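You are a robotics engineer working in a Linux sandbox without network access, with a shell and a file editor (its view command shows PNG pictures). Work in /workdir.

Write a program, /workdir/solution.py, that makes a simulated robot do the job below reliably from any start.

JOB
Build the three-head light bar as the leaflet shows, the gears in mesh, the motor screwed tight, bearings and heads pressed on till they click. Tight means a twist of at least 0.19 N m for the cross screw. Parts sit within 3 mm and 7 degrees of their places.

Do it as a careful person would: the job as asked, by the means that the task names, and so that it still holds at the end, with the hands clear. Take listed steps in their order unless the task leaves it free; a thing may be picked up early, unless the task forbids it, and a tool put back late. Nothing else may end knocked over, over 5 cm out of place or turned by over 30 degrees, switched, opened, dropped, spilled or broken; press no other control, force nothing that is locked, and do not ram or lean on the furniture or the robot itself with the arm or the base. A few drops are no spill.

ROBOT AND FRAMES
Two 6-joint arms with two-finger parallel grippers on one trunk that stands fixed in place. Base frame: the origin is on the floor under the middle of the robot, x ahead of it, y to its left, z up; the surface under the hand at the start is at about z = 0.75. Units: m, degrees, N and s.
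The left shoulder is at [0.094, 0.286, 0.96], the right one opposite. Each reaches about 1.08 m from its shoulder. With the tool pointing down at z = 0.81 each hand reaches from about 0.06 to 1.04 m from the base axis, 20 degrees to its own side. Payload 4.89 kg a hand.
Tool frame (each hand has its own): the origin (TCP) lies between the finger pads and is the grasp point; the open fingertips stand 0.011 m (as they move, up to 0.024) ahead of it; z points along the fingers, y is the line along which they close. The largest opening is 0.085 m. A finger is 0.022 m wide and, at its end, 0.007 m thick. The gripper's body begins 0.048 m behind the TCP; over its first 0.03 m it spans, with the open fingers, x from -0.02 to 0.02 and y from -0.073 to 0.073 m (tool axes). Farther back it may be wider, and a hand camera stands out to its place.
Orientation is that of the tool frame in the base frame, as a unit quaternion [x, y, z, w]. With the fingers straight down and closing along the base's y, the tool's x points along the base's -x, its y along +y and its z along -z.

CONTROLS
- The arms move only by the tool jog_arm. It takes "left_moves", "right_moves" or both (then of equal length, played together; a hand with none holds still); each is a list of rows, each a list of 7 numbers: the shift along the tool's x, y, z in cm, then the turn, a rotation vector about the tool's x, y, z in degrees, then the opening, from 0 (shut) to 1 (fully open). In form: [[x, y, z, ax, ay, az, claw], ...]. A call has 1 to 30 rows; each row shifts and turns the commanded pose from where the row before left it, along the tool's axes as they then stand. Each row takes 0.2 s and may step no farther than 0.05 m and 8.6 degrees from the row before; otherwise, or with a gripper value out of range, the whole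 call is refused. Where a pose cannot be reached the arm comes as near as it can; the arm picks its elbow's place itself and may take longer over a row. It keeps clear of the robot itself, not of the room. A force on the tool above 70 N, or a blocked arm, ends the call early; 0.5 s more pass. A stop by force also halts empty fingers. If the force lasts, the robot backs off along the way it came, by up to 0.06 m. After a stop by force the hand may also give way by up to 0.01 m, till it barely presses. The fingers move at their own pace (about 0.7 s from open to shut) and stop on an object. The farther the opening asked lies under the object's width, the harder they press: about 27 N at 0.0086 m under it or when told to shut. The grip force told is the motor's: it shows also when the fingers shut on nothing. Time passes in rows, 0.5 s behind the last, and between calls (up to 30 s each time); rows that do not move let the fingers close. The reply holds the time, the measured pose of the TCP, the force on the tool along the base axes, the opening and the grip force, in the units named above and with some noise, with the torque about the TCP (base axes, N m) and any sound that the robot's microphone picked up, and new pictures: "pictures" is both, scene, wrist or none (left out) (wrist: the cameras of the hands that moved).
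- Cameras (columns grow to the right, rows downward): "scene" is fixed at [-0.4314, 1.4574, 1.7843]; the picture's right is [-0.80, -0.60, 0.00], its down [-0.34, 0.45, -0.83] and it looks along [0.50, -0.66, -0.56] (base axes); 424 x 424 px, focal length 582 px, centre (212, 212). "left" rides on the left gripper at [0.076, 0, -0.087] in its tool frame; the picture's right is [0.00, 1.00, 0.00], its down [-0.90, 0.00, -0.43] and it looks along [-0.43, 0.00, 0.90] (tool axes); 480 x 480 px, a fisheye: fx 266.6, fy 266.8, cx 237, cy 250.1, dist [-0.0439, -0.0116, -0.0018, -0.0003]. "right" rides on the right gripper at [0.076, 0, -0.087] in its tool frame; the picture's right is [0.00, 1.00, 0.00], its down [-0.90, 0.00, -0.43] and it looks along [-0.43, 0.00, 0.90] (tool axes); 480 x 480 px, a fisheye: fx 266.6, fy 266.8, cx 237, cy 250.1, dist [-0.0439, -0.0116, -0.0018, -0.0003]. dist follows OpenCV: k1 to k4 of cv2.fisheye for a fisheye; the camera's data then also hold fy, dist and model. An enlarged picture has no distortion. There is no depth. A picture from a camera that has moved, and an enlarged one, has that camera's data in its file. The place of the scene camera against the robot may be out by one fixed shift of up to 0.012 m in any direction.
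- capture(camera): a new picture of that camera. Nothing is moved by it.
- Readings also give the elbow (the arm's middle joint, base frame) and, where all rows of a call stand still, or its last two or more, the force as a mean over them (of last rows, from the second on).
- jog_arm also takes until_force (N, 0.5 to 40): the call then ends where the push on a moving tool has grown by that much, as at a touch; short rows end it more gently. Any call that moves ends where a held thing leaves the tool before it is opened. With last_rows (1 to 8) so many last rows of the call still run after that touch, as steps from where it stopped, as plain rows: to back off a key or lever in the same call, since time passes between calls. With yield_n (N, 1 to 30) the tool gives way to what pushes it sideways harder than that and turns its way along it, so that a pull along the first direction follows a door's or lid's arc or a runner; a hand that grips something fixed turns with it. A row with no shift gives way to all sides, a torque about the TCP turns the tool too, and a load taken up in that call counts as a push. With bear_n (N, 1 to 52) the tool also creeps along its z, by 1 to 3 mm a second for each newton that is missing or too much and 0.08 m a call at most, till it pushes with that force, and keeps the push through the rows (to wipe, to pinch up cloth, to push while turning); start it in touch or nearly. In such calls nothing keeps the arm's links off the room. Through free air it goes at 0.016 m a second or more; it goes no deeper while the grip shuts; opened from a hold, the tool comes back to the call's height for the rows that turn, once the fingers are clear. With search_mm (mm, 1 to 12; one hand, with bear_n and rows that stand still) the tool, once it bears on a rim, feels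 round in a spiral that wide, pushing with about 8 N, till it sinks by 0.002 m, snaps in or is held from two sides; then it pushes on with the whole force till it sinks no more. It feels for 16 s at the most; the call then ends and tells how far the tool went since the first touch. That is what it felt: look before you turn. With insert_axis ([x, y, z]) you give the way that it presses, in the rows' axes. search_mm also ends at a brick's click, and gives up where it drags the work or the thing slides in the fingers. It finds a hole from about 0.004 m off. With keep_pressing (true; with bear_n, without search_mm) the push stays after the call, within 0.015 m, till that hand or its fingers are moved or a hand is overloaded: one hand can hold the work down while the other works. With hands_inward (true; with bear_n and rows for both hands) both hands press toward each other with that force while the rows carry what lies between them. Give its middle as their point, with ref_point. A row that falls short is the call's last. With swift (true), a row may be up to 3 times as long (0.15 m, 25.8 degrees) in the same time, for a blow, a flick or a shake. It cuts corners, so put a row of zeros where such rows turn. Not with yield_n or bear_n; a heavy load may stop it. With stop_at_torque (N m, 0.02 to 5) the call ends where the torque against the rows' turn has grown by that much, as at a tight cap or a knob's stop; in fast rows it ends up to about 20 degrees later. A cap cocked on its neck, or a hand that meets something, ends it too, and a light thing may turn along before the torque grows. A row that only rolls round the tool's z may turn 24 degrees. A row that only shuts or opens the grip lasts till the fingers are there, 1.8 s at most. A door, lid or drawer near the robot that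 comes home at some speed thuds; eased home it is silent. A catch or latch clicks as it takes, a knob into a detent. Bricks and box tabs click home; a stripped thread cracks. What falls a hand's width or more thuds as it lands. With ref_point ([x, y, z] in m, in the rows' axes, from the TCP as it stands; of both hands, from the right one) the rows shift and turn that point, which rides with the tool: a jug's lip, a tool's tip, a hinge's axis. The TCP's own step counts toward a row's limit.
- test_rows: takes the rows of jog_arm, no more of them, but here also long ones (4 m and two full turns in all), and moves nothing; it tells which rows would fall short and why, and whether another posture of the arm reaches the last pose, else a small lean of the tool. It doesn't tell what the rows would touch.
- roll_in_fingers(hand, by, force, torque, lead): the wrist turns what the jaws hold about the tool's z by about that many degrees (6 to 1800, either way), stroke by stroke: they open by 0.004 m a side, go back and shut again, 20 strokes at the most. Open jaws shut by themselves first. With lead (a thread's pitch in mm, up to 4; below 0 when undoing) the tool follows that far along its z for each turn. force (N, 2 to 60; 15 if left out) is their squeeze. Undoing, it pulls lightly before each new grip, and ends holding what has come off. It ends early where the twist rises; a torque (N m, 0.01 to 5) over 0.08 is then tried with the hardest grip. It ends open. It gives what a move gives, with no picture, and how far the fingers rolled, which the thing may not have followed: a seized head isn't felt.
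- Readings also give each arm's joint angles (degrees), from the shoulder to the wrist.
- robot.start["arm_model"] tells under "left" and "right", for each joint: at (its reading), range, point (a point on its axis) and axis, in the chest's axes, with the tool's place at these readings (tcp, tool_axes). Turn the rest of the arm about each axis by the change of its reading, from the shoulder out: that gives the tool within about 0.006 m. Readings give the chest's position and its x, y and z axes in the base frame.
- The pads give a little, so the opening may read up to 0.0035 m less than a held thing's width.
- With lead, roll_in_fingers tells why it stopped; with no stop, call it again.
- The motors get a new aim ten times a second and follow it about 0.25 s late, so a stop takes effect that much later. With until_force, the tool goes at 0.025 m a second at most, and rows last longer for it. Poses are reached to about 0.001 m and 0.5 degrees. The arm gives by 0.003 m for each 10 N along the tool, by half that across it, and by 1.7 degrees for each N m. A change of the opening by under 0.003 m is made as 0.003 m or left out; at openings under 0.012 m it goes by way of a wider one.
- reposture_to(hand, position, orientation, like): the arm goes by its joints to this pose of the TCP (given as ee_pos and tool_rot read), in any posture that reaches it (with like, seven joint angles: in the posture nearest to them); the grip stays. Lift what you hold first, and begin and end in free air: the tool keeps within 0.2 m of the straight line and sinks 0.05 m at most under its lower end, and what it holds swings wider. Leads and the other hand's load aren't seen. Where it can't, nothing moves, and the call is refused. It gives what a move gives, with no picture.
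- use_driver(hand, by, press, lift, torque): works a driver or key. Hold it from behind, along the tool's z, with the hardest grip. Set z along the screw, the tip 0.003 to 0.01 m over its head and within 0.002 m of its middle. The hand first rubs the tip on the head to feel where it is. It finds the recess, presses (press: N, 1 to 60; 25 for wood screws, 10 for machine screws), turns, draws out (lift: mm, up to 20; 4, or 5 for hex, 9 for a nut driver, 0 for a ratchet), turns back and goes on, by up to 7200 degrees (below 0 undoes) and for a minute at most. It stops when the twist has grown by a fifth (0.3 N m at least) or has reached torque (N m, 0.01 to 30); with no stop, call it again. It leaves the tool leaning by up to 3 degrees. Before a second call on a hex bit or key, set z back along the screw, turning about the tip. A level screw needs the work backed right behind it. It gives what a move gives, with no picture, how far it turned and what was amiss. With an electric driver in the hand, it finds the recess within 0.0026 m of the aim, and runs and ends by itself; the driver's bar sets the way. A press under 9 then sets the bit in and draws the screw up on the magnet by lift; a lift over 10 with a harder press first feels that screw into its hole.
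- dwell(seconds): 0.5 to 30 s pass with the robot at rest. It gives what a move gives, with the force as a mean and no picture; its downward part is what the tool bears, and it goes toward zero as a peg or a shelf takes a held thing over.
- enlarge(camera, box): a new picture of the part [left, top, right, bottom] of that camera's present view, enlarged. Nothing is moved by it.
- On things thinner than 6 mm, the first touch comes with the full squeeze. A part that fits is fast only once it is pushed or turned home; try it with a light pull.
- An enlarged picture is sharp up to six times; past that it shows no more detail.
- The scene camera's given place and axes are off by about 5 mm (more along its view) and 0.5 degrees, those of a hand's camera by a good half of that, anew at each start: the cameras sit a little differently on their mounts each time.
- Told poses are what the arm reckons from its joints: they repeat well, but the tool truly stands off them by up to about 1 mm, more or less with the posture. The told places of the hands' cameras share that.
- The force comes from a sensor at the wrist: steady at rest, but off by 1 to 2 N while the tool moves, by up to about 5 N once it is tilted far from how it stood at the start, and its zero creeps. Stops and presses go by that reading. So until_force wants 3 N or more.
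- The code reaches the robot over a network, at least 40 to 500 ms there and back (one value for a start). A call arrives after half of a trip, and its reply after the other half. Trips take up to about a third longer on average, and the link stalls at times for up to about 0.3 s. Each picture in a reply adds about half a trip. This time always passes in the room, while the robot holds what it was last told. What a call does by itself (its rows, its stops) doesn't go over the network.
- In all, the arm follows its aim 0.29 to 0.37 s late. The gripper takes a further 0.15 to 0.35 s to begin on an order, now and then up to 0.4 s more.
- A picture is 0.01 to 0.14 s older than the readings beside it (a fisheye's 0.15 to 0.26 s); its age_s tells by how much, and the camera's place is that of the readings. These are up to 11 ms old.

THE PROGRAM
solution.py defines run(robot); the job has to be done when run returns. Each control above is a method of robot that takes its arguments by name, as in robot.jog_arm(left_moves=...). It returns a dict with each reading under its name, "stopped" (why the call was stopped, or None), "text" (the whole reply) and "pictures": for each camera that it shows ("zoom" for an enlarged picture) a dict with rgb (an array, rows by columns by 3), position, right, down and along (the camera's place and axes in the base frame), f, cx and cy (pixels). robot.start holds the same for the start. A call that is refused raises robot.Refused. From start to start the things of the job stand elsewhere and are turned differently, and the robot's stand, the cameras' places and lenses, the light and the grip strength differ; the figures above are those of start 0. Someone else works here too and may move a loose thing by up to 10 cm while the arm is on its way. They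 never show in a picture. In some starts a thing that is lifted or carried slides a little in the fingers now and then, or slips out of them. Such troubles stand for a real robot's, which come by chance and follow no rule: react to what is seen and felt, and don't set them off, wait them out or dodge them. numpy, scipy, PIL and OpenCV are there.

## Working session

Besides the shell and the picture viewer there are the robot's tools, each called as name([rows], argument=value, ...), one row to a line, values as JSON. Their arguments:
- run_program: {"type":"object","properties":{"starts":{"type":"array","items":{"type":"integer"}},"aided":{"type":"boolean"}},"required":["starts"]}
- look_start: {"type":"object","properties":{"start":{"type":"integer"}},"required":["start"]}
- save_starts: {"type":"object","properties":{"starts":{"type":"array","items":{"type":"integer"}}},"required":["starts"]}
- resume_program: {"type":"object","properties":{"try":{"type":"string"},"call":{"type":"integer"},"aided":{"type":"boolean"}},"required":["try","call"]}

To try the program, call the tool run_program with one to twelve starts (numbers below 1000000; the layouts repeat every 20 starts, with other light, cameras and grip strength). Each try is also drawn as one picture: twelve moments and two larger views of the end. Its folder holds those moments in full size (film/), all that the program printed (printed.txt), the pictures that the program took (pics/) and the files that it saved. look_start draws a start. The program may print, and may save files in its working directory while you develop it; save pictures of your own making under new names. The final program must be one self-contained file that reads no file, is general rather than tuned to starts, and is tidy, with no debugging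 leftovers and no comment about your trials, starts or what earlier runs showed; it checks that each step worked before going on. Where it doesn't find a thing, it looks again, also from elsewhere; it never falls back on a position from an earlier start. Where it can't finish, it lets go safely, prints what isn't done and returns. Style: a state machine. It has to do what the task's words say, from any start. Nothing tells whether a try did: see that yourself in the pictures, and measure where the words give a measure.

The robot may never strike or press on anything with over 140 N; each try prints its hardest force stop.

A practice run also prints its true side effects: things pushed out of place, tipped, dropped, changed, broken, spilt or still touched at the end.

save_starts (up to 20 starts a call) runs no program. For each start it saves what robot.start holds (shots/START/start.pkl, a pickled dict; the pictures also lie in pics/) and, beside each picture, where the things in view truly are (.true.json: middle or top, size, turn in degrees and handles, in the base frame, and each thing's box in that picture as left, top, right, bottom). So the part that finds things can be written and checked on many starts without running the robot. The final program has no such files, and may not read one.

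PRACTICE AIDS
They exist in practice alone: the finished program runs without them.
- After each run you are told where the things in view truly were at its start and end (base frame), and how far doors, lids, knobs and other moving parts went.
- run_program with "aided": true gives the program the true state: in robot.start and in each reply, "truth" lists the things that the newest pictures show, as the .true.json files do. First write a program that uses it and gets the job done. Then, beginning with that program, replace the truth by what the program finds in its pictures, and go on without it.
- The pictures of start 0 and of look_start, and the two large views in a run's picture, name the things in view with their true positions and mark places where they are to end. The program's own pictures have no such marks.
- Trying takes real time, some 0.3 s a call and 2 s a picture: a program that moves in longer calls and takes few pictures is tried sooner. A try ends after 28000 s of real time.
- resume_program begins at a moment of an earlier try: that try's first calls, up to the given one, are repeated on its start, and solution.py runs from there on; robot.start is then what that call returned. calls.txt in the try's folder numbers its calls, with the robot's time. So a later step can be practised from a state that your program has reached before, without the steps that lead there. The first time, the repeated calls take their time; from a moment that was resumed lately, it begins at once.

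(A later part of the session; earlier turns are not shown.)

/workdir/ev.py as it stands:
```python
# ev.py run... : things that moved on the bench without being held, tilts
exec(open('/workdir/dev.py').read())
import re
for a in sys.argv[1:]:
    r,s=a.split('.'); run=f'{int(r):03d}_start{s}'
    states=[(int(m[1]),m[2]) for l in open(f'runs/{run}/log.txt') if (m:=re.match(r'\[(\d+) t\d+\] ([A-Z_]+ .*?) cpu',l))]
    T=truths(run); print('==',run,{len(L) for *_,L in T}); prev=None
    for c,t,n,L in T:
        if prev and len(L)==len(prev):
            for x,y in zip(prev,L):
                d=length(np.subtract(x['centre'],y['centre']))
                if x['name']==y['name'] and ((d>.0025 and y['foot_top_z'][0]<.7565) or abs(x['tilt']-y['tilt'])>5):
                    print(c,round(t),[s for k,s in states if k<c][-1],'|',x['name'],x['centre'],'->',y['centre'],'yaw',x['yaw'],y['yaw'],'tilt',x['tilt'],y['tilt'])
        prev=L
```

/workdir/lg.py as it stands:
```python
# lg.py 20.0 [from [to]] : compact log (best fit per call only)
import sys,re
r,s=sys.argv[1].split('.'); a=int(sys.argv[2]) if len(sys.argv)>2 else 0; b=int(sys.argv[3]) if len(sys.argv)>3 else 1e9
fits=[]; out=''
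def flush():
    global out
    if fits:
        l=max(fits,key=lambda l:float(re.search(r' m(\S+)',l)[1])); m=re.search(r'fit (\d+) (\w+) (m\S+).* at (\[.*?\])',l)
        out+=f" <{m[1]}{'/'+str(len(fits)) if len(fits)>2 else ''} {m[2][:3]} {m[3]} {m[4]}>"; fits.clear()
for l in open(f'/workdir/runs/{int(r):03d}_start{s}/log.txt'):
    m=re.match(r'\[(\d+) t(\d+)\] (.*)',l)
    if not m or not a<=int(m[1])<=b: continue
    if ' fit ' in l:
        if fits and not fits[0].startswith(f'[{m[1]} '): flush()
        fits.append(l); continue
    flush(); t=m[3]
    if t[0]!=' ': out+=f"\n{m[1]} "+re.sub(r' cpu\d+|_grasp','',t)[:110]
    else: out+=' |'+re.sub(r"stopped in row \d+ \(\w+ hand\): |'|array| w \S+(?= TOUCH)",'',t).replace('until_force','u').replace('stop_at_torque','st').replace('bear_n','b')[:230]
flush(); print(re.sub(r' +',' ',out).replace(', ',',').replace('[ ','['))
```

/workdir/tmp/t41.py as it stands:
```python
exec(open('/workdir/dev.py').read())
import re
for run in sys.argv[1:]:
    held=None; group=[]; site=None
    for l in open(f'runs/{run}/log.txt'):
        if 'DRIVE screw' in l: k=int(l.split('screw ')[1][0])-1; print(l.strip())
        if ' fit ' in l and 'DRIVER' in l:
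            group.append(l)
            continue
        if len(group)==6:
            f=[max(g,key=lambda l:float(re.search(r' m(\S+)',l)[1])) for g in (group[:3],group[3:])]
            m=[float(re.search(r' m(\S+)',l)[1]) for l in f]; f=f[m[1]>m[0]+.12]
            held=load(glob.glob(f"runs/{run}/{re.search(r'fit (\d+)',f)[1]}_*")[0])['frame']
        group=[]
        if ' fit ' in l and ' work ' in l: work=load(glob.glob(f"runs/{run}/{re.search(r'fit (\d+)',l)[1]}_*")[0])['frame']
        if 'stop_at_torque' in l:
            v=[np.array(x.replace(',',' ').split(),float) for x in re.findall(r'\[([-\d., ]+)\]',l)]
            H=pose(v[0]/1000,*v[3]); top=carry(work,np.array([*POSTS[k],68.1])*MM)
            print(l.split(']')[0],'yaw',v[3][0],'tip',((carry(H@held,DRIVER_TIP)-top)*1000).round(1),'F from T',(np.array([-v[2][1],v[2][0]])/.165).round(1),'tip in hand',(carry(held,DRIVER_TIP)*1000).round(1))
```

run_program(starts=[23,24,26,27,0,2,5,19], aided=true)

```text
start 23: the program ran to its end; ended at 1860 s after 733 calls; force stops 0; side effects: none; picture: runs/021_start23/film.png
truly, at the start (base frame, m): short bar chassis middle [0.595, 0.01, 0.783], turned -89.0 degrees; geared spindle middle [0.785, 0.356, 0.785], turned 163.0 degrees; geared spindle middle [0.53, 0.519, 0.785], turned -3.0 degrees; geared spindle middle [0.67, 0.318, 0.791], turned -45.0 degrees; idler gear middle [0.54, 0.329, 0.76], turned 6.0 degrees; motor sleeve middle [0.479, 0.22, 0.763], turned 17.0 degrees; end block middle [0.753, -0.006, 0.768], turned -105.0 degrees; idler gear middle [0.404, 0.041, 0.76], turned 84.0 degrees; motor sleeve middle [0.424, 0.176, 0.763], turned 132.0 degrees; end block middle [0.729, -0.096, 0.768], turned 56.0 degrees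; drive motor middle [0.752, 0.129, 0.772], turned -43.0 degrees; ball bearing middle [0.722, 0.05, 0.756], turned -172.0 degrees; beam head middle [0.492, 0.044, 0.77], turned -112.0 degrees; ball bearing middle [0.597, 0.404, 0.756], turned -131.0 degrees; beam head middle [0.65, -0.486, 0.77], turned 109.0 degrees; ball bearing middle [0.473, 0.408, 0.756], turned 73.0 degrees
truly, at the end (base frame, m): short bar chassis middle [0.595, 0.01, 0.783], turned -89.0 degrees; geared spindle middle [0.597, -0.111, 0.82], turned 173.0 degrees; end block middle [0.592, 0.183, 0.776], turned -89.0 degrees; motor sleeve middle [0.63, 0.139, 0.796], turned 134.0 degrees; end block middle [0.598, -0.164, 0.776], turned -89.0 degrees; beam head middle [0.597, -0.111, 0.865], turned 157.0 degrees
[546 t1407 driverbackinit_stow] stow: the driver does not go into its stand
[647 t1637 endblock1_align] align: the right arm stopped: stopped in row 4 (right hand): the held thing left the tool; the commanded pose is now the measured one
[733 t1860 end_finish] The light bar is built.

start 24: the program ran to its end; ended at 1435 s after 641 calls; force stops 0; side effects: none; picture: runs/021_start24/film.png
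truly, at the start (base frame, m): short bar chassis middle [0.555, 0.183, 0.783], turned -89.0 degrees; geared spindle middle [0.376, 0.502, 0.785], turned -78.0 degrees; geared spindle middle [0.735, 0.672, 0.785], turned -2.0 degrees; geared spindle middle [0.822, 0.512, 0.785], turned -12.0 degrees; idler gear middle [0.423, 0.35, 0.76], turned 169.0 degrees; motor sleeve middle [0.659, 0.199, 0.763], turned 126.0 degrees; end block middle [0.71, 0.272, 0.768], turned -85.0 degrees; idler gear middle [0.366, 0.268, 0.76], turned -166.0 degrees; motor sleeve middle [0.364, 0.065, 0.763], turned 19.0 degrees; end block middle [0.734, 0.129, 0.768], turned 33.0 degrees; drive motor middle [0.485, 0.537, 0.772], turned -64.0 degrees; ball bearing middle [0.718, 0.354, 0.756], turned 104.0 degrees; beam head middle [0.444, 0.225, 0.77], turned 176.0 degrees; ball bearing middle [0.731, 0.483, 0.756], turned -62.0 degrees; beam head middle [0.507, -0.278, 0.77], turned -115.0 degrees; ball bearing middle [0.45, 0.415, 0.756], turned -50.0 degrees
truly, at the end (base frame, m): short bar chassis middle [0.555, 0.183, 0.783], turned -89.0 degrees; geared spindle middle [0.552, 0.269, 0.82], turned -88.0 degrees; geared spindle middle [0.558, 0.062, 0.82], turned -6.0 degrees; geared spindle middle [0.555, 0.165, 0.82], turned -7.0 degrees; idler gear middle [0.557, 0.114, 0.805], turned 171.0 degrees; motor sleeve middle [0.588, 0.313, 0.796], turned 128.0 degrees; end block middle [0.55, 0.356, 0.776], turned -88.0 degrees; idler gear middle [0.554, 0.217, 0.805], turned 111.0 degrees; end block middle [0.559, 0.01, 0.776], turned 92.0 degrees; drive motor middle [0.551, 0.313, 0.817], turned -89.0 degrees; beam head middle [0.552, 0.269, 0.865], turned -22.0 degrees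; beam head middle [0.555, 0.165, 0.865], turned -114.0 degrees; beam head middle [0.558, 0.062, 0.865], turned -96.0 degrees; cross screw middle [0.588, 0.314, 0.809], turned -86.0 degrees
[641 t1435 end_finish] The light bar is built.

start 26: the program ran to its end; ended at 1407 s after 657 calls; force stops 0; side effects: none; picture: runs/021_start26/film.png
truly, at the start (base frame, m): short bar chassis middle [0.595, 0.05, 0.783], turned -90.0 degrees; geared spindle middle [0.855, 0.333, 0.785], turned 157.0 degrees; geared spindle middle [0.624, 0.486, 0.785], turned 90.0 degrees; geared spindle middle [0.776, 0.159, 0.785], turned -27.0 degrees; idler gear middle [0.444, 0.244, 0.76], turned -65.0 degrees; motor sleeve middle [0.498, -0.044, 0.763], turned 77.0 degrees; end block middle [0.799, -0.022, 0.768], turned -24.0 degrees; idler gear middle [0.485, 0.333, 0.76], turned -97.0 degrees; motor sleeve middle [0.634, -0.188, 0.763], turned 33.0 degrees; end block middle [0.703, -0.073, 0.768], turned -16.0 degrees; drive motor middle [0.557, 0.339, 0.772], turned 4.0 degrees; ball bearing middle [0.428, -0.05, 0.756], turned -51.0 degrees; beam head middle [0.453, -0.232, 0.77], turned -158.0 degrees; ball bearing middle [0.513, 0.431, 0.756], turned 30.0 degrees; beam head middle [0.537, -0.447, 0.77], turned -83.0 degrees; ball bearing middle [0.616, 0.299, 0.756], turned 64.0 degrees
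truly, at the end (base frame, m): short bar chassis middle [0.595, 0.05, 0.783], turned -90.0 degrees; geared spindle middle [0.595, 0.135, 0.82], turned 155.0 degrees; geared spindle middle [0.595, -0.071, 0.82], turned 90.0 degrees; geared spindle middle [0.595, 0.032, 0.82], turned -24.0 degrees; idler gear middle [0.595, 0.084, 0.805], turned -150.0 degrees; motor sleeve middle [0.558, 0.18, 0.796], turned 26.0 degrees; end block middle [0.595, 0.224, 0.776], turned -90.0 degrees; idler gear middle [0.595, -0.02, 0.805], turned -150.0 degrees; motor sleeve middle [0.632, 0.18, 0.796], turned 33.0 degrees; end block middle [0.595, -0.123, 0.776], turned 90.0 degrees; drive motor middle [0.595, 0.179, 0.817], turned -90.0 degrees; beam head middle [0.595, 0.032, 0.865], turned -158.0 degrees; beam head middle [0.595, -0.071, 0.865], turned -24.0 degrees; beam head middle [0.595, 0.135, 0.865], turned 21.0 degrees; cross screw middle [0.632, 0.18, 0.809], turned 135.0 degrees
[657 t1407 end_finish] The light bar is built.

start 27: the program ran to its end; ended at 1354 s after 618 calls; force stops 0; side effects: none; picture: runs/021_start27/film.png
truly, at the start (base frame, m): short bar chassis middle [0.532, 0.307, 0.783], turned 87.0 degrees; geared spindle middle [0.66, 0.622, 0.791], turned -90.0 degrees; geared spindle middle [0.53, 0.723, 0.785], turned -137.0 degrees; geared spindle middle [0.741, 0.473, 0.785], turned 14.0 degrees; idler gear middle [0.412, 0.367, 0.76], turned -126.0 degrees; motor sleeve middle [0.377, 0.451, 0.763], turned -14.0 degrees; end block middle [0.73, 0.341, 0.768], turned 91.0 degrees; idler gear middle [0.365, 0.185, 0.76], turned 16.0 degrees; motor sleeve middle [0.767, 0.257, 0.763], turned 108.0 degrees;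 end block middle [0.56, 0.052, 0.768], turned 58.0 degrees; drive motor middle [0.432, 0.616, 0.772], turned -22.0 degrees; ball bearing middle [0.424, 0.485, 0.756], turned 169.0 degrees; beam head middle [0.698, 0.19, 0.77], turned -146.0 degrees; ball bearing middle [0.703, 0.256, 0.756], turned -158.0 degrees; beam head middle [0.63, -0.184, 0.77], turned 49.0 degrees; ball bearing middle [0.575, 0.617, 0.756], turned -27.0 degrees
truly, at the end (base frame, m): short bar chassis middle [0.532, 0.307, 0.783], turned 87.0 degrees; geared spindle middle [0.534, 0.325, 0.82], turned -109.0 degrees; geared spindle middle [0.538, 0.428, 0.82], turned -142.0 degrees; geared spindle middle [0.528, 0.222, 0.82], turned 21.0 degrees; idler gear middle [0.531, 0.273, 0.805], turned 147.0 degrees; motor sleeve middle [0.489, 0.179, 0.796], turned -18.0 degrees; end block middle [0.524, 0.134, 0.776], turned 87.0 degrees; idler gear middle [0.535, 0.376, 0.805], turned 7.0 degrees; motor sleeve middle [0.563, 0.176, 0.796], turned -155.0 degrees; end block middle [0.54, 0.48, 0.776], turned 88.0 degrees; drive motor middle [0.527, 0.178, 0.817], turned 87.0 degrees; beam head middle [0.534, 0.325, 0.865], turned -149.0 degrees; beam head middle [0.528, 0.222, 0.865], turned -4.0 degrees; beam head middle [0.538, 0.428, 0.865], turned -176.0 degrees; cross screw middle [0.563, 0.176, 0.809], turned 89.0 degrees; cross screw middle [0.489, 0.179, 0.809], turned 100.0 degrees
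[618 t1354 end_finish] The light bar is built.

start 0: the program ran to its end; ended at 344 s after 147 calls; force stops 0; side effects: none; picture: runs/021_start0/film.png
truly, at the start (base frame, m): short bar chassis middle [0.563, 0.255, 0.783], turned -89.0 degrees; geared spindle middle [0.81, 0.548, 0.785], turned 124.0 degrees; geared spindle middle [0.439, 0.401, 0.785], turned 64.0 degrees; geared spindle middle [0.42, 0.533, 0.785], turned -135.0 degrees; idler gear middle [0.707, 0.381, 0.76], turned -46.0 degrees; motor sleeve middle [0.444, 0.2, 0.763], turned 49.0 degrees; end block middle [0.718, 0.29, 0.768], turned -57.0 degrees; idler gear middle [0.747, 0.138, 0.76], turned -29.0 degrees; motor sleeve middle [0.758, 0.065, 0.763], turned -44.0 degrees; end block middle [0.67, 0.175, 0.768], turned 2.0 degrees; drive motor middle [0.465, 0.729, 0.772], turned -157.0 degrees; ball bearing middle [0.498, 0.58, 0.756], turned -11.0 degrees; beam head middle [0.422, -0.107, 0.77], turned 120.0 degrees; ball bearing middle [0.735, 0.533, 0.756], turned -36.0 degrees; beam head middle [0.549, -0.04, 0.77], turned -2.0 degrees; ball bearing middle [0.642, 0.726, 0.756], turned -75.0 degrees
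truly, at the end (base frame, m): short bar chassis middle [0.563, 0.255, 0.783], turned -89.0 degrees; geared spindle middle [0.81, 0.548, 0.785], turned 124.0 degrees; geared spindle middle [0.439, 0.401, 0.785], turned 64.0 degrees; geared spindle middle [0.42, 0.533, 0.785], turned -135.0 degrees; idler gear middle [0.707, 0.381, 0.76], turned -46.0 degrees; motor sleeve middle [0.444, 0.2, 0.763], turned 49.0 degrees; end block middle [0.561, 0.429, 0.776], turned -89.0 degrees; idler gear middle [0.747, 0.138, 0.76], turned -29.0 degrees; motor sleeve middle [0.758, 0.065, 0.763], turned -44.0 degrees; end block middle [0.565, 0.082, 0.776], turned 90.0 degrees; drive motor middle [0.465, 0.729, 0.772], turned -157.0 degrees; ball bearing middle [0.498, 0.58, 0.756], turned -11.0 degrees; ball bearing middle [0.735, 0.533, 0.756], turned -36.0 degrees; beam head middle [0.549, -0.04, 0.77], turned -2.0 degrees; ball bearing middle [0.642, 0.726, 0.756], turned -75.0 degrees; beam head middle [0.619, -0.252, 0.77], turned -27.0 degrees
[147 t344 end_finish] The light bar is built.

start 2: the program ran to its end; ended at 472 s after 183 calls; force stops 0; side effects: none; picture: runs/021_start2/film.png
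truly, at the start (base frame, m): short bar chassis middle [0.545, 0.05, 0.783], turned -90.0 degrees; geared spindle middle [0.637, 0.541, 0.785], turned -17.0 degrees; geared spindle middle [0.709, 0.165, 0.785], turned -109.0 degrees; geared spindle middle [0.66, 0.278, 0.791], turned -40.0 degrees; idler gear middle [0.383, 0.291, 0.76], turned -158.0 degrees; motor sleeve middle [0.426, -0.271, 0.763], turned 174.0 degrees; end block middle [0.723, 0.046, 0.768], turned 95.0 degrees; idler gear middle [0.391, 0.106, 0.76], turned -62.0 degrees; motor sleeve middle [0.421, -0.212, 0.763], turned 148.0 degrees; end block middle [0.729, -0.045, 0.768], turned 161.0 degrees; drive motor middle [0.443, 0.391, 0.772], turned 86.0 degrees; ball bearing middle [0.737, 0.344, 0.756], turned 168.0 degrees; beam head middle [0.534, -0.214, 0.77], turned -125.0 degrees; ball bearing middle [0.461, 0.294, 0.756], turned -149.0 degrees; beam head middle [0.39, -0.462, 0.77], turned -151.0 degrees; ball bearing middle [0.446, 0.233, 0.756], turned -2.0 degrees
truly, at the end (base frame, m): short bar chassis middle [0.545, 0.05, 0.783], turned -90.0 degrees; geared spindle middle [0.637, 0.541, 0.785], turned -17.0 degrees; geared spindle middle [0.709, 0.165, 0.785], turned -109.0 degrees; geared spindle middle [0.66, 0.278, 0.791], turned -40.0 degrees; idler gear middle [0.383, 0.291, 0.76], turned -158.0 degrees; motor sleeve middle [0.426, -0.271, 0.763], turned 174.0 degrees; end block middle [0.545, 0.224, 0.776], turned -90.0 degrees; idler gear middle [0.391, 0.106, 0.76], turned -62.0 degrees; motor sleeve middle [0.421, -0.212, 0.763], turned 148.0 degrees; end block middle [0.729, -0.045, 0.768], turned 161.0 degrees; drive motor middle [0.443, 0.391, 0.772], turned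 86.0 degrees; ball bearing middle [0.737, 0.344, 0.756], turned 168.0 degrees; beam head middle [0.534, -0.214, 0.77], turned -125.0 degrees; ball bearing middle [0.461, 0.294, 0.756], turned -149.0 degrees; beam head middle [0.39, -0.462, 0.77], turned -151.0 degrees; ball bearing middle [0.446, 0.233, 0.756], turned -2.0 degrees
[183 t472 end_finish] The light bar is built.

start 5: the program ran to its end; ended at 567 s after 261 calls; force stops 0; side effects: none; picture: runs/021_start5/film.png
truly, at the start (base frame, m): short bar chassis middle [0.484, 0.097, 0.783], turned -88.0 degrees; geared spindle middle [0.515, 0.379, 0.785], turned 112.0 degrees; geared spindle middle [0.377, 0.487, 0.785], turned 5.0 degrees; geared spindle middle [0.491, 0.504, 0.785], turned 26.0 degrees; idler gear middle [0.357, 0.268, 0.76], turned 22.0 degrees; motor sleeve middle [0.578, 0.054, 0.763], turned -115.0 degrees; end block middle [0.683, 0.195, 0.768], turned 69.0 degrees; idler gear middle [0.369, 0.158, 0.76], turned -78.0 degrees; motor sleeve middle [0.319, -0.023, 0.763], turned 97.0 degrees; end block middle [0.372, 0.053, 0.768], turned -8.0 degrees; drive motor middle [0.398, 0.387, 0.772], turned -2.0 degrees; ball bearing middle [0.694, 0.335, 0.756], turned 48.0 degrees; beam head middle [0.366, -0.19, 0.77], turned 14.0 degrees; ball bearing middle [0.59, -0.001, 0.756], turned -117.0 degrees; beam head middle [0.607, -0.319, 0.77], turned -52.0 degrees; ball bearing middle [0.702, 0.443, 0.756], turned 111.0 degrees
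truly, at the end (base frame, m): short bar chassis middle [0.484, 0.097, 0.783], turned -88.0 degrees; geared spindle middle [0.481, 0.182, 0.82], turned 60.0 degrees; geared spindle middle [0.579, 0.601, 0.784], turned 10.0 degrees; geared spindle middle [0.491, 0.504, 0.785], turned 26.0 degrees; idler gear middle [0.357, 0.268, 0.76], turned 22.0 degrees; motor sleeve middle [0.516, 0.228, 0.796], turned -113.0 degrees; end block middle [0.683, 0.195, 0.768], turned 69.0 degrees; idler gear middle [0.369, 0.158, 0.76], turned -78.0 degrees; motor sleeve middle [0.442, 0.224, 0.796], turned 88.0 degrees; end block middle [0.372, 0.053, 0.768], turned -8.0 degrees; drive motor middle [0.479, 0.226, 0.817], turned -88.0 degrees; ball bearing middle [0.694, 0.335, 0.756], turned 48.0 degrees; beam head middle [0.366, -0.19, 0.77], turned 14.0 degrees; beam head middle [0.607, -0.319, 0.77], turned -52.0 degrees; beam head middle [0.461, -0.218, 0.77], turned -63.0 degrees
[139 t328 spindle1_fetch] fetch: something has been moved near the spindle
[261 t567 end_finish] The light bar is built.

start 19: the program ran to its end; ended at 373 s after 133 calls; force stops 0; side effects: none; picture: runs/021_start19/film.png
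truly, at the start (base frame, m): short bar chassis middle [0.553, 0.015, 0.783], turned -88.0 degrees; geared spindle middle [0.624, 0.539, 0.785], turned -118.0 degrees; geared spindle middle [0.788, 0.358, 0.785], turned 44.0 degrees; geared spindle middle [0.562, 0.296, 0.785], turned 80.0 degrees; idler gear middle [0.467, 0.444, 0.76], turned -5.0 degrees; motor sleeve middle [0.372, -0.047, 0.763], turned -175.0 degrees; end block middle [0.685, 0.174, 0.768], turned 137.0 degrees; idler gear middle [0.438, 0.311, 0.76], turned -5.0 degrees; motor sleeve middle [0.633, -0.224, 0.763], turned -60.0 degrees; end block middle [0.713, 0.072, 0.768], turned -69.0 degrees; drive motor middle [0.395, 0.176, 0.772], turned -163.0 degrees; ball bearing middle [0.409, 0.401, 0.756], turned -7.0 degrees; beam head middle [0.609, -0.285, 0.77], turned -179.0 degrees; ball bearing middle [0.539, 0.4, 0.756], turned -109.0 degrees; beam head middle [0.721, -0.064, 0.77], turned -69.0 degrees; ball bearing middle [0.804, 0.272, 0.756], turned -22.0 degrees
truly, at the end (base frame, m): short bar chassis middle [0.553, 0.015, 0.783], turned -88.0 degrees; geared spindle middle [0.624, 0.539, 0.785], turned -118.0 degrees; geared spindle middle [0.788, 0.358, 0.785], turned 44.0 degrees; geared spindle middle [0.562, 0.296, 0.785], turned 80.0 degrees; idler gear middle [0.467, 0.444, 0.76], turned -5.0 degrees; motor sleeve middle [0.372, -0.047, 0.763], turned -175.0 degrees; end block middle [0.685, 0.174, 0.768], turned 137.0 degrees; idler gear middle [0.438, 0.311, 0.76], turned -5.0 degrees; motor sleeve middle [0.633, -0.224, 0.763], turned -60.0 degrees; end block middle [0.713, 0.072, 0.768], turned -69.0 degrees; drive motor middle [0.395, 0.176, 0.772], turned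 -163.0 degrees; ball bearing middle [0.409, 0.401, 0.756], turned -7.0 degrees; beam head middle [0.609, -0.285, 0.77], turned -179.0 degrees; ball bearing middle [0.539, 0.4, 0.756], turned -109.0 degrees; beam head middle [0.721, -0.064, 0.77], turned -69.0 degrees; ball bearing middle [0.804, 0.272, 0.756], turned -22.0 degrees
[133 t373 end_finish] The light bar is built.
```

```bash
cd /workdir; python3 lg.py 21.23 | cut -c1-420 | sed -n '/screw 1 tight/,/done: driver/p'; python3 ev.py 21.23 21.24 21.26 21.27
```

```text
331 CHOOSE screw 1 tight
331 FETCH screw 1 tight right final merit5.9 yaw13 tilt0 <071/3 DRI m0.68 [731.8 -210.3 750.1]> | {u: 6} [728.3 -211. 919.3] F [1.1,0.2,1.6] w 0.0392
339 DRIVE screw 1 tight <073/6 DRI m0.90 [0.2 0.5 -170.1]> <079 wor m0.99 [596. 10.7 749.9]> | {u: 4} [556.3 139.3 985.8] F [1.0,-1.5,0.9] w 0.0267 TOUCH | {b: 8,st: 0.1} [556.2 138.5 984.2] F [1.0,-1.6,7.6] w 0.0267 T [-0.29,0.15,0.01] ypr [-96.9 0. 0. ] <080/6 DRI m0.98 [0.6 -0.4 -170. ]> | {u: 4} [557. 138.9 984.7] F [1.4,-0.2,0.3] w 0.0267 TOUCH | {b: 8,st: 0.1} [556.3 139. 983.5] F [-0.5,-1.1,6.4] w 0.0267 T [-0
416 TIGHTEN screw 1 tight | {b: 10} [556.4 139. 978.6] F [1.01,-0.36,8.1] w 0.0267 T [-0.12,0.32,0.01] ypr [122.6 0.2 0.1] | {b: 10} [556.5 139.2 978.6] F [0.51,-1.07,9.3] w 0.0267 T [-0.02,0.35,0.03] ypr [121.7 0.2 0.1] | {b: 10} [556.6 139.4 978.6] F [0.9,-1.28,9.63] w 0.0267 T [-0.04,0.37,0.25] ypr [121.1 0.3 0.2] | {b: 10} [556.6 139.6 978.6] F [0.23,-0.96,9.52] w 0.0267 T [-0.03,0.21,0.27] ypr [120. 0.4 0.2] | {
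425 >> done: screw 1 tight
425 CHOOSE screw 2 tight
425 DRIVE screw 2 tight <134/6 DRI m0.98 [1. 0.6 -169.4]> <140 wor m0.99 [595.9 10.6 749.9]> | {u: 4} [631. 142.4 985.4] F [0.7,-1.7,1.1] w 0.0267 TOUCH | {b: 8,st: 0.1} [629.7 140.1 983.6] F [0.8,-1.2,7.7] w 0.0267 T [-0.05,0.18,0.02] ypr [-100.1 0.1 0.1] <141/6 DRI m0.97 [1.6 -0.2 -169.3]> | {u: 4} [631.5 139.9 983.9] F [2.1,-0.8,1.8] w 0.0267 TOUCH | {b: 8,st: 0.1} [630.1 139.7 983. ] F [0.8,-1.3,7.4] w 0.0267 T [
503 TIGHTEN screw 2 tight | {b: 10} [630.3 139.5 978.3] F [0.71,-0.34,8.17] w 0.0267 T [-0.07,0.24,0.02] ypr [56.3 0. 0.2] | {b: 10} [630.2 139.5 978.3] F [0.16,-0.62,9.46] w 0.0267 T [-0.01,0.21,0.06] ypr [55.4 -0.1 0.1] | {b: 10} [630.2 139.6 978.3] F [0.44,-0.79,9.11] w 0.0267 T [0.03,0.25,0.29] ypr [55. 0. 0.] | {b: 5} [630.2 139.6 978.3] F [1.1,0.12,4.45] w 0.0267 T [-0.06,0.2,0.03] ypr [56.1 0. 0. ] | {b: 5} [6
511 >> done: screw 2 tight
511 CHOOSE driver back in its stand
511 STOW driver back in its stand <196/6 DRI m0.81 [1.6 0.7 -168.7]> <201 STA m0.96 [731.3 -210.2 749.9]> | {u: 5} [731.1 -210.4 972.9] F [1.0,-0.1,2.5] w 0.0267 TOUCH | {u: 5} [729.2 -208.2 973.2] F [2.7,-1.4,1.5] w 0.0267 TOUCH | {u: 5} [731.5 -215.1 973.1] F [1.6,1.8,1.7] w 0.0267 TOUCH | {u: 5} [734.7 -205.7 973.3] F [0.8,-0.7,1.9] w 0.0267 TOUCH | {u: 5} [725.4 -212.1 983.1] F [1.3,-0.2,2.6] w 0.0267 TOUCH | {u:
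546 >> stow: the driver does not go into its stand
546 RECOVER driver back in its stand
547 CHOOSE driver back in its stand
547 STOW driver back in its stand <204/6 DRI m0.92 [1.7 0.6 -168.7]> <208 STA m0.96 [732.3 -211.9 750.2]> | {u: 5} [731.6 -211.6 919.2] F [2.1,-0.3,1.8] w 0.0267 TOUCH
556 >> done: driver back in its stand
== 021_start23 {16}
647 1637 ALIGN end block 1 | end block [0.753, -0.006, 0.797] -> [0.754, -0.007, 0.768] yaw -105.0 -105.0 tilt 0 0
== 021_start24 {16}
== 021_start26 {16}
== 021_start27 {16}
```

View /workdir/runs/021_start23/film.png

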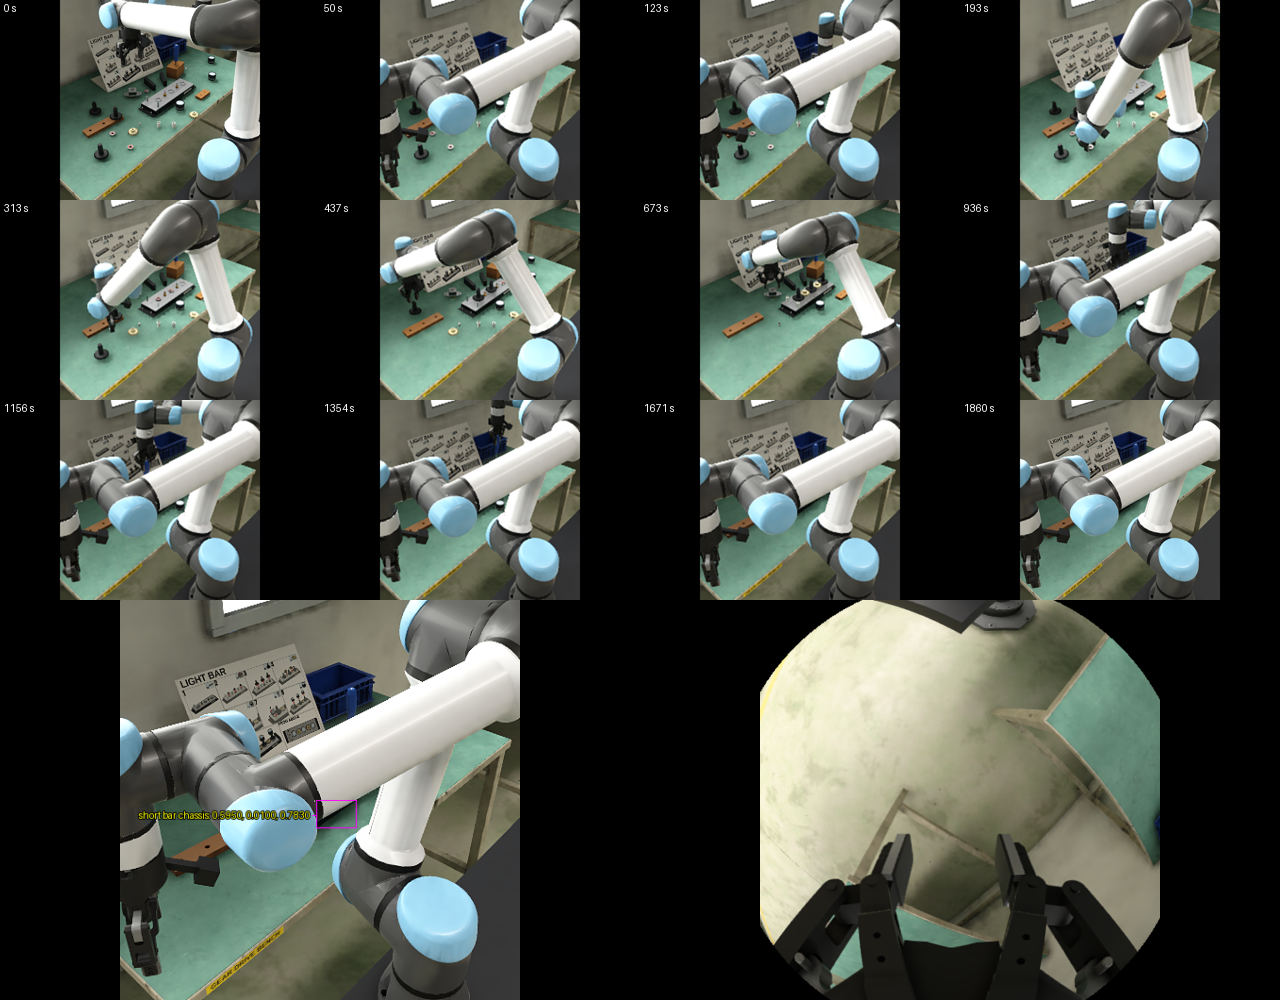

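```bash
cd /workdir && for s in 0 2 5 19; do echo "== $s"; python3 lg.py 21.$s | sed -n '4,$p' | grep -v "CHOOSE\|done:" | cut -c1-200 | tail -22; done; python3 tmp/t41.py 021_start23 2>&1 | tail -20
```

```text
== 0
57 SURVEY end block 1 | bench 005 22 + 0 clutter [4141,3709] []
95 FETCH end block 1 left final merit5.1 yaw33 tilt15 <006 BLO m0.92 [718.5 290.4 750. ]>
99 holes [107.5 78.18 102.41 79.42] 0.9999999999999946 | {u: 6} [749.7 310.7 790.9] F [1.0,-0.1,1.2] w 0.0324
105 ALIGN end block 1 <007 BLO m0.94 [-25.4 -0.1 -48.9]> <009 CHA m0.95 [563.3 256. 749.8]>
108 SEAT end block 1 | {u: 5} [598.5 429.9 810.1] F [0.6,-0.8,0.7] w 0.02 TOUCH | {b: 8} [598.8 429.9 809.1] F [2.0,-1.19,4.34] w 0.02 | {b: 8} [598.8 430. 809. ] F [2.54,-1.29,7.22] w 0.02
115 PRESS end block 1 | {u: 4} [598.6 429.8 820.3] F [0.9,-0.5,1.6] w 0.012 TOUCH
121 CHECK end block 1 <010 BLO m0.97 [561. 428.9 758. ]>
122 FETCH end block 2 left final merit4.7 yaw-88 tilt15 <011 BLO m0.67 [670.3 175.2 750. ]>
125 holes [91.42 106.38 94.9 106.52] 0.9999999999999786
125 FETCH end block 2 left tipping merit-1.3 yaw-88 tilt35 <012 BLO m0.93 [670.1 174.9 786. ]>
127 holes [116.63 115.8 116.31 116.14] -0.9999996806821235
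127 FETCH end block 2 left final merit5.3 yaw-88 tilt15 <013 BLO m0.67 [670.3 175. 750. ]>
129 holes [104.84 119.38 105.67 121.43] 0.9999996807872561 | {u: 6} [671.5 137.3 791.9] F [0.2,0.4,0.5] w 0.032
133 ALIGN end block 2 <015 BLO m0.95 [-25.9 -0. -49.9]> <016 wor m0.83 [563.9 254.9 749.6]>
136 SEAT end block 2 | {u: 5} [604.2 82.2 809.2] F [0.2,0.1,1.9] w 0.02 TOUCH
139 PRESS end block 2 | {u: 4} [604.3 81.8 820.4] F [0.6,-0.2,2.0] w 0.012 TOUCH
145 CHECK end block 2 <017 BLO m0.79 [565.4 82.2 757.8]>
146 FINISH 
147 >> The light bar is built.
== 2
109 FETCH end block 1 left tipping merit-2.6 yaw154 tilt40 <023 BLO m0.92 [730. 450.9 760.2]>
112 holes [95.34 111.99 97.13 113.58] 2.4921870626013832e-05 | {u: 6} [744. 463.8 776.2] F [-0.3,-1.6,0.3] w 0.048
116 SET_DOWN end block 1 | {u: 3.5} [774.4 490.1 809.7] F [-1.4,0.4,2.1] w 0.036 TOUCH
121 FETCH end block 1 left tipping merit2.4 yaw60 tilt40 <024 BLO m0.86 [778.8 465.7 801.9]>
123 holes [88.32 86.21 87.59 86.75] -0.0005869442494039967 | {u: 6} [793.1 490.4 813.9] F [-2.4,-0.6,0.1] w 0.032
127 SET_DOWN end block 1 | {u: 3.5} [789.4 469.4 779. ] F [0.4,-0.4,1.5] w 0.02 TOUCH
133 FETCH end block 1 left final merit5.2 yaw90 tilt15 <025 BLO m0.80 [789.1 481.3 749.9]>
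135 holes [3.6 2.41 60.63 64.49] 0.999999999999993
135 FETCH end block 1 left tipping merit-0.8 yaw90 tilt45 <026 BLO m0.50 [789.6 481.2 785.9]>
137 holes [3.11 1.89 64.34 64.94] -0.9999979788441444 | {u: 6} [788.9 489.4 775.8] F [-2.5,0.0,-0.5] w 0.0324
143 SET_DOWN end block 1 | {u: 3.5} [789.7 474.3 810.7] F [0.8,-0.8,1.7] w 0.02 TOUCH
148 FETCH end block 1 left tipping merit3.2 yaw90 tilt45 <027 BLO m0.98 [789.7 463.3 801.9]>
150 holes [35.94 66.5 69.06 67.05] -0.00034576372145742116 | {u: 6} [790.4 493.2 813.1] F [-2.1,-0.2,0.6] w 0.0324
156 SET_DOWN end block 1 | {u: 3.5} [788.4 470.6 783.8] F [1.0,-0.3,1.9] w 0.02 TOUCH
161 FETCH end block 1 left final merit5.2 yaw90 tilt15 <028 BLO m0.83 [788.6 483.3 750. ]>
163 holes [72.84 71.44 73.69 70.01] 0.9999999999999999 | {u: 6} [787.9 521.5 790.7] F [-1.9,0.1,0.1] w 0.0324
169 ALIGN end block 1 <029 BLO m0.94 [-26.4 -0.1 -49.4]> <031 CHA m0.97 [545.7 50.8 749.5]>
172 SEAT end block 1 | {u: 5} [584. 224.3 809.5] F [-1.3,-0.7,0.9] w 0.02 TOUCH
175 PRESS end block 1 | {u: 4} [584.1 224.3 820.6] F [-1.2,-0.8,1.5] w 0.012 TOUCH
181 CHECK end block 1 <032 BLO m0.78 [545.3 224.3 757.6]>
182 FINISH 
183 >> The light bar is built.
== 5
137 FETCH spindle 1 left final merit6.0 yaw0 tilt0 | strays 013 [(12,([629.44,600.1 ,756.24]))]
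139 >> fetch: something has been moved near the spindle
139 RECOVER spindle 1
140 SURVEY spindle 1 | bench 014 21 + 1 clutter [3999,3464] []
177 FETCH spindle 1 left final merit6.0 yaw60 tilt0 <015 SPI m0.90 [515.8 378.6 750.1]> | {u: 6} [515.4 378.1 804.9] F [-0.3,-0.3,0.7] w 0.0333
186 ALIGN spindle 1 <017 SPI m0.92 [0. 0.3 -54.3]> <018 wor m0.94 [484.1 96.1 750.1]>
189 SEAT spindle 1 | {u: 5} [480.5 180.9 839.7] F [-0.6,-0.9,1.7] w 0.0208 TOUCH
196 CHECK spindle 1 <019 SPI m0.93 [480.8 181. 785.5]>
197 FETCH sleeve 1 left final merit6.0 yaw10 tilt0 <020 SLE m0.99 [318.6 -23.6 750. ]> | {u: 6} [319.1 -23.6 779.9] F [-0.8,-0.4,0.9] w 0.0285
206 ALIGN sleeve 1 <022 SLE m0.91 [-0.1 -0.3 -29.5]> <023 wor m0.93 [484.5 96.1 750. ]>
209 SEAT sleeve 1 | {u: 5} [443.2 223.4 812.4] F [-0.6,0.3,0.7] w 0.016 TOUCH
215 CHECK sleeve 1 <024 SLE m0.76 [441.9 223.4 782.9]>
216 FETCH sleeve 2 left final merit6.0 yaw0 tilt0 <025 SLE m0.98 [577.9 52.9 749.9]> | {u: 6} [578. 53.2 779.2] F [0.2,0.0,0.9] w 0.0275
225 ALIGN sleeve 2 <027 SLE m0.92 [-0.1 -0.1 -28.4]> <028 wor m0.95 [484.2 96.2 750. ]>
228 SEAT sleeve 2 | {u: 5} [514.8 226.9 841.3] F [-0.3,-0.6,1.4] w 0.016 TOUCH | {b: 8} [514.9 226.8 841.3] F [-1.79,-0.08,6.86] w 0.016 | {b: 12} [515.8 226.4 835.8] F [0.64,-0.08,4.39] w 0.016 | {b:
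240 CHECK sleeve 2 <029 SLE m0.78 [516.3 227. 783. ]>
241 FETCH motor 1 left final merit5.4 yaw87 tilt0 <030 MOT m0.70 [421. 587.5 750. ]> | {u: 6} [421. 587.6 794.8] F [-0.3,-0.5,1.6] w 0.0535
248 ALIGN motor 1 <032 MOT m0.85 [-0. 0.1 -45. ]> <033 wor m0.98 [484.1 96.3 749.8]>
252 SEAT motor 1 | {u: 5} [478.7 225.3 840. ] F [-0.9,-0.2,-1.1] w 0.042 TOUCH
259 CHECK motor 1 <034 MOT m0.84 [478.7 225.1 794.9]>
260 FINISH 
261 >> The light bar is built.
== 19
56 FETCH screw 1 tight right final merit6.0 yaw-62 tilt0 <006/3 DRI m0.74 [708.4 -226.5 750.1]> | {u: 6} [705.4 -226.4 919.4] F [0.4,-0.3,0.2] w 0.0392 | {} [701.2 -371.3 827.3] F [-0.89,-0.97,-2.17] 
69 dropped driver [710. -382. 750.]
69 SURVEY driver back in its stand | bench 008 24 + 0 clutter [4681,3897] [(60,([693.,-376.])),(36,([747.,-447.])),(6,([773.,-480.]))]
106 SEARCH driver back in its stand <010/5 DRI m0.83 [782. -490.7 757.9]>
113 FETCH driver back in its stand right tipping merit1.2 yaw128 tilt30 <014 DRI m0.90 [781.9 -490.3 758. ]> | {u: 6} [679.3 -358. 778.4] F [-1.0,-0.7,-2.4] w 0.044
122 STOW driver back in its stand <015/6 DRI m0.91 [-135.5 0.2 -100.9]> <021 STA m0.91 [708.4 -226.4 750.6]> | {u: 5} [712.3 -238.9 919.5] F [0.8,3.2,5.4] w 0.0312 TOUCH
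131 FINISH 
133 >> The light bar is built.
[409 t1031 yaw -29.1 tip [-0.2 -0.7 -3.8] F from T [-2.7 -0.4] tip in hand [   0.7   -0.5 -164.7]
[410 t1038 yaw -96.6 tip [-0.9 -1.3 -4. ] F from T [-1.8 -0.1] tip in hand [   0.7   -0.5 -164.7]
[416 t1056 yaw 123.3 tip [-0.6  0.4 -3.9] F from T [-1.2 -0.2] tip in hand [   1.    -0.3 -164.5]
[425 t1072] DRIVE screw 2 tight cpu57
[436 t1107 yaw -100.1 tip [-0.3 -1.   1.2] F from T [-1.1 -0.3] tip in hand [   1.     0.6 -164.4]
[442 t1124 yaw -100.0 tip [-1.3 -1.4  0.7] F from T [-1.5  0.5] tip in hand [   1.5   -0.2 -164.3]
[450 t1143 yaw -100.0 tip [-0.9 -1.3 -0.1] F from T [-2.2  0.7] tip in hand [   1.6   -0.6 -164.2]
[458 t1163 yaw -100.1 tip [-0.6 -1.1 -1.1] F from T [-1.8  0.1] tip in hand [   1.2   -0.2 -164.4]
[466 t1183 yaw -100.1 tip [-0.6 -1.  -1.7] F from T [-1.3  0.3] tip in hand [   1.2    0.1 -164.4]
[474 t1202 yaw -100.3 tip [-1.  -1.2 -2.1] F from T [-2.3 -0.4] tip in hand [   1.4   -0.2 -164.3]
[482 t1225 yaw 102.1 tip [-0.4  0.2 -2.5] F from T [-1.8 -1. ] tip in hand [   1.    -0.2 -164.4]
[483 t1232 yaw 34.6 tip [ 0.5 -0.2 -2.8] F from T [-2.4  0.4] tip in hand [   1.    -0.2 -164.4]
[484 t1239 yaw -32.8 tip [ 0.6 -1.  -2.7] F from T [-1.8  0. ] tip in hand [   1.    -0.2 -164.4]
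[485 t1246 yaw -100.6 tip [-0.8 -1.5 -3.1] F from T [-1.9  0.4] tip in hand [   1.    -0.2 -164.4]
[491 t1264 yaw 102.5 tip [-0.4  0.5 -3.2] F from T [-2.2  0.2] tip in hand [   0.9   -0.  -164.4]
[492 t1272 yaw 34.8 tip [ 0.1  0.  -3.4] F from T [-1.2 -0.3] tip in hand [   0.9   -0.  -164.4]
[493 t1279 yaw -32.4 tip [ 0.1 -1.3 -3.5] F from T [-2.2  0.1] tip in hand [   0.9   -0.  -164.4]
[494 t1286 yaw -100.0 tip [-0.6 -0.6 -3.7] F from T [-0.7  0.2] tip in hand [   0.9   -0.  -164.4]
[502 t1308 yaw 102.3 tip [-0.4  0.7 -3.7] F from T [-1.6 -0.6] tip in hand [   1.4   -0.2 -164.2]
[503 t1314 yaw 57.0 tip [ 0.4  0.4 -3.9] F from T [-0.8  0.5] tip in hand [   1.4   -0.2 -164.2]
```

```bash
cd /workdir && grep -A22 "FETCH sleeve 2" runs/021_start5/log.txt | cut -c1-200; cat ms.py | head -40
```

```text
[216 t487] FETCH sleeve 2 cpu67 left final_grasp merit6.0 yaw0 tilt0
[219 t491]     fit 025 SLEEVE m0.98 d [-0.28  0.15 -0.07] r [-0. -0. -0.] at [577.9  52.9 749.9] inhand [  -0.1   -1.  -115.5]
[223 t501]     {'until_force': 6} [578.   53.2 779.2] F [0.2, 0.0, 0.9] w 0.0275
[225 t504] ALIGN sleeve 2 cpu68
[227 t507]     fit 026 SLEEVE m0.90 d [ 0.43 -0.17  0.18] r [ 0.05  0.07 -0.  ] at [  0.2  -0.2 -29. ] inhand [  0.2  -0.2 -29. ]
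[227 t507]     fit 027 SLEEVE m0.92 d [-0.5  -0.13  1.08] r [ 0.16 -0.16 -0.  ] at [ -0.1  -0.1 -28.4] inhand [ -0.1  -0.1 -28.4]
[228 t507]     fit 028 work m0.95 d [-0.32  0.15 -0.01] r [-0.   -0.   -0.01] at [484.2  96.2 750. ] inhand [ -38.3 -129.  -109.8]
[228 t507] SEAT sleeve 2 cpu68
[232 t514]     {'until_force': 5} [514.8 226.9 841.3] F [-0.3, -0.6, 1.4] w 0.016 stopped in row 6 (left hand): TOUCH
[233 t516]     {'bear_n': 8} [514.9 226.8 841.3] F [-1.79, -0.08, 6.86] w 0.016
[234 t517]     {'bear_n': 12} [515.8 226.4 835.8] F [0.64, -0.08, 4.39] w 0.016
[235 t519]     {'bear_n': 12} [515.7 226.7 828.5] F [3.05, -0.45, 2.02] w 0.016
[236 t520]     {'bear_n': 12} [515.9 226.6 821.5] F [2.61, 0.58, 1.96] w 0.016
[237 t522]     {'bear_n': 12} [515.7 226.8 814.4] F [2.29, 1.46, 2.18] w 0.016
[240 t526] CHECK sleeve 2 cpu68
[241 t526]     fit 029 SLEEVE m0.78 d [0.51 0.34 0.05] r [-0.05 -0.    0.  ] at [516.3 227.  783. ] inhand [  0.4   0.  -91.5]
[241 t526] >> done: sleeve 2
[241 t526] CHOOSE motor 1 cpu68
[241 t526] FETCH motor 1 cpu68 left final_grasp merit5.4 yaw87 tilt0
[244 t531]     fit 030 MOTOR m0.70 d [-0.01  0.    0.03] r [0.01 0.   0.94] at [421.  587.5 750. ] inhand [  -0.3   -0.1 -117. ]
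[246 t537]     {'until_force': 6} [421.  587.6 794.8] F [-0.3, -0.5, 1.6] w 0.0535
[248 t541] ALIGN motor 1 cpu69
[251 t549]     fit 031 MOTOR m0.76 d [ 0.41 -0.03  0.12] r [ 0.    0.05 -0.05] at [  0.   -0.  -44.8] inhand [  0.   -0.  -44.8]
import re,glob,sys,collections,numpy as np
S=collections.defaultdict(list)
for f in [f for r in sys.argv[1:] for f in glob.glob(f'/workdir/runs/{int(r):03d}_start*/log.txt')]:
    best={}
    for l in open(f):
        if m:=re.match(r'\[(\d+) t\d+\] ([A-Z_]+) ',l): st=m[2]
        if m:=re.match(r'\[(\d+) t\d+\] +fit (\d+) (\w+) m([\d.]+)',l):
            k=(st,m[3],m[1]); best[k]=max(best.get(k,(0,)),(float(m[4]),f"{int(f.split('/')[-2][:3])}.{f.split('start')[1].split('/')[0]}:{int(m[2])}"))
    for k,v in best.items(): S[k[:2]].append(v)
for k,v in sorted(S.items()):
    v.sort(); print(f'{k[0]:8s} {k[1]:8s} n{len(v):3d} med {v[len(v)//2][0]:.2f} low',*[f'{a:.2f}({b})' for a,b in v[:3]])
```

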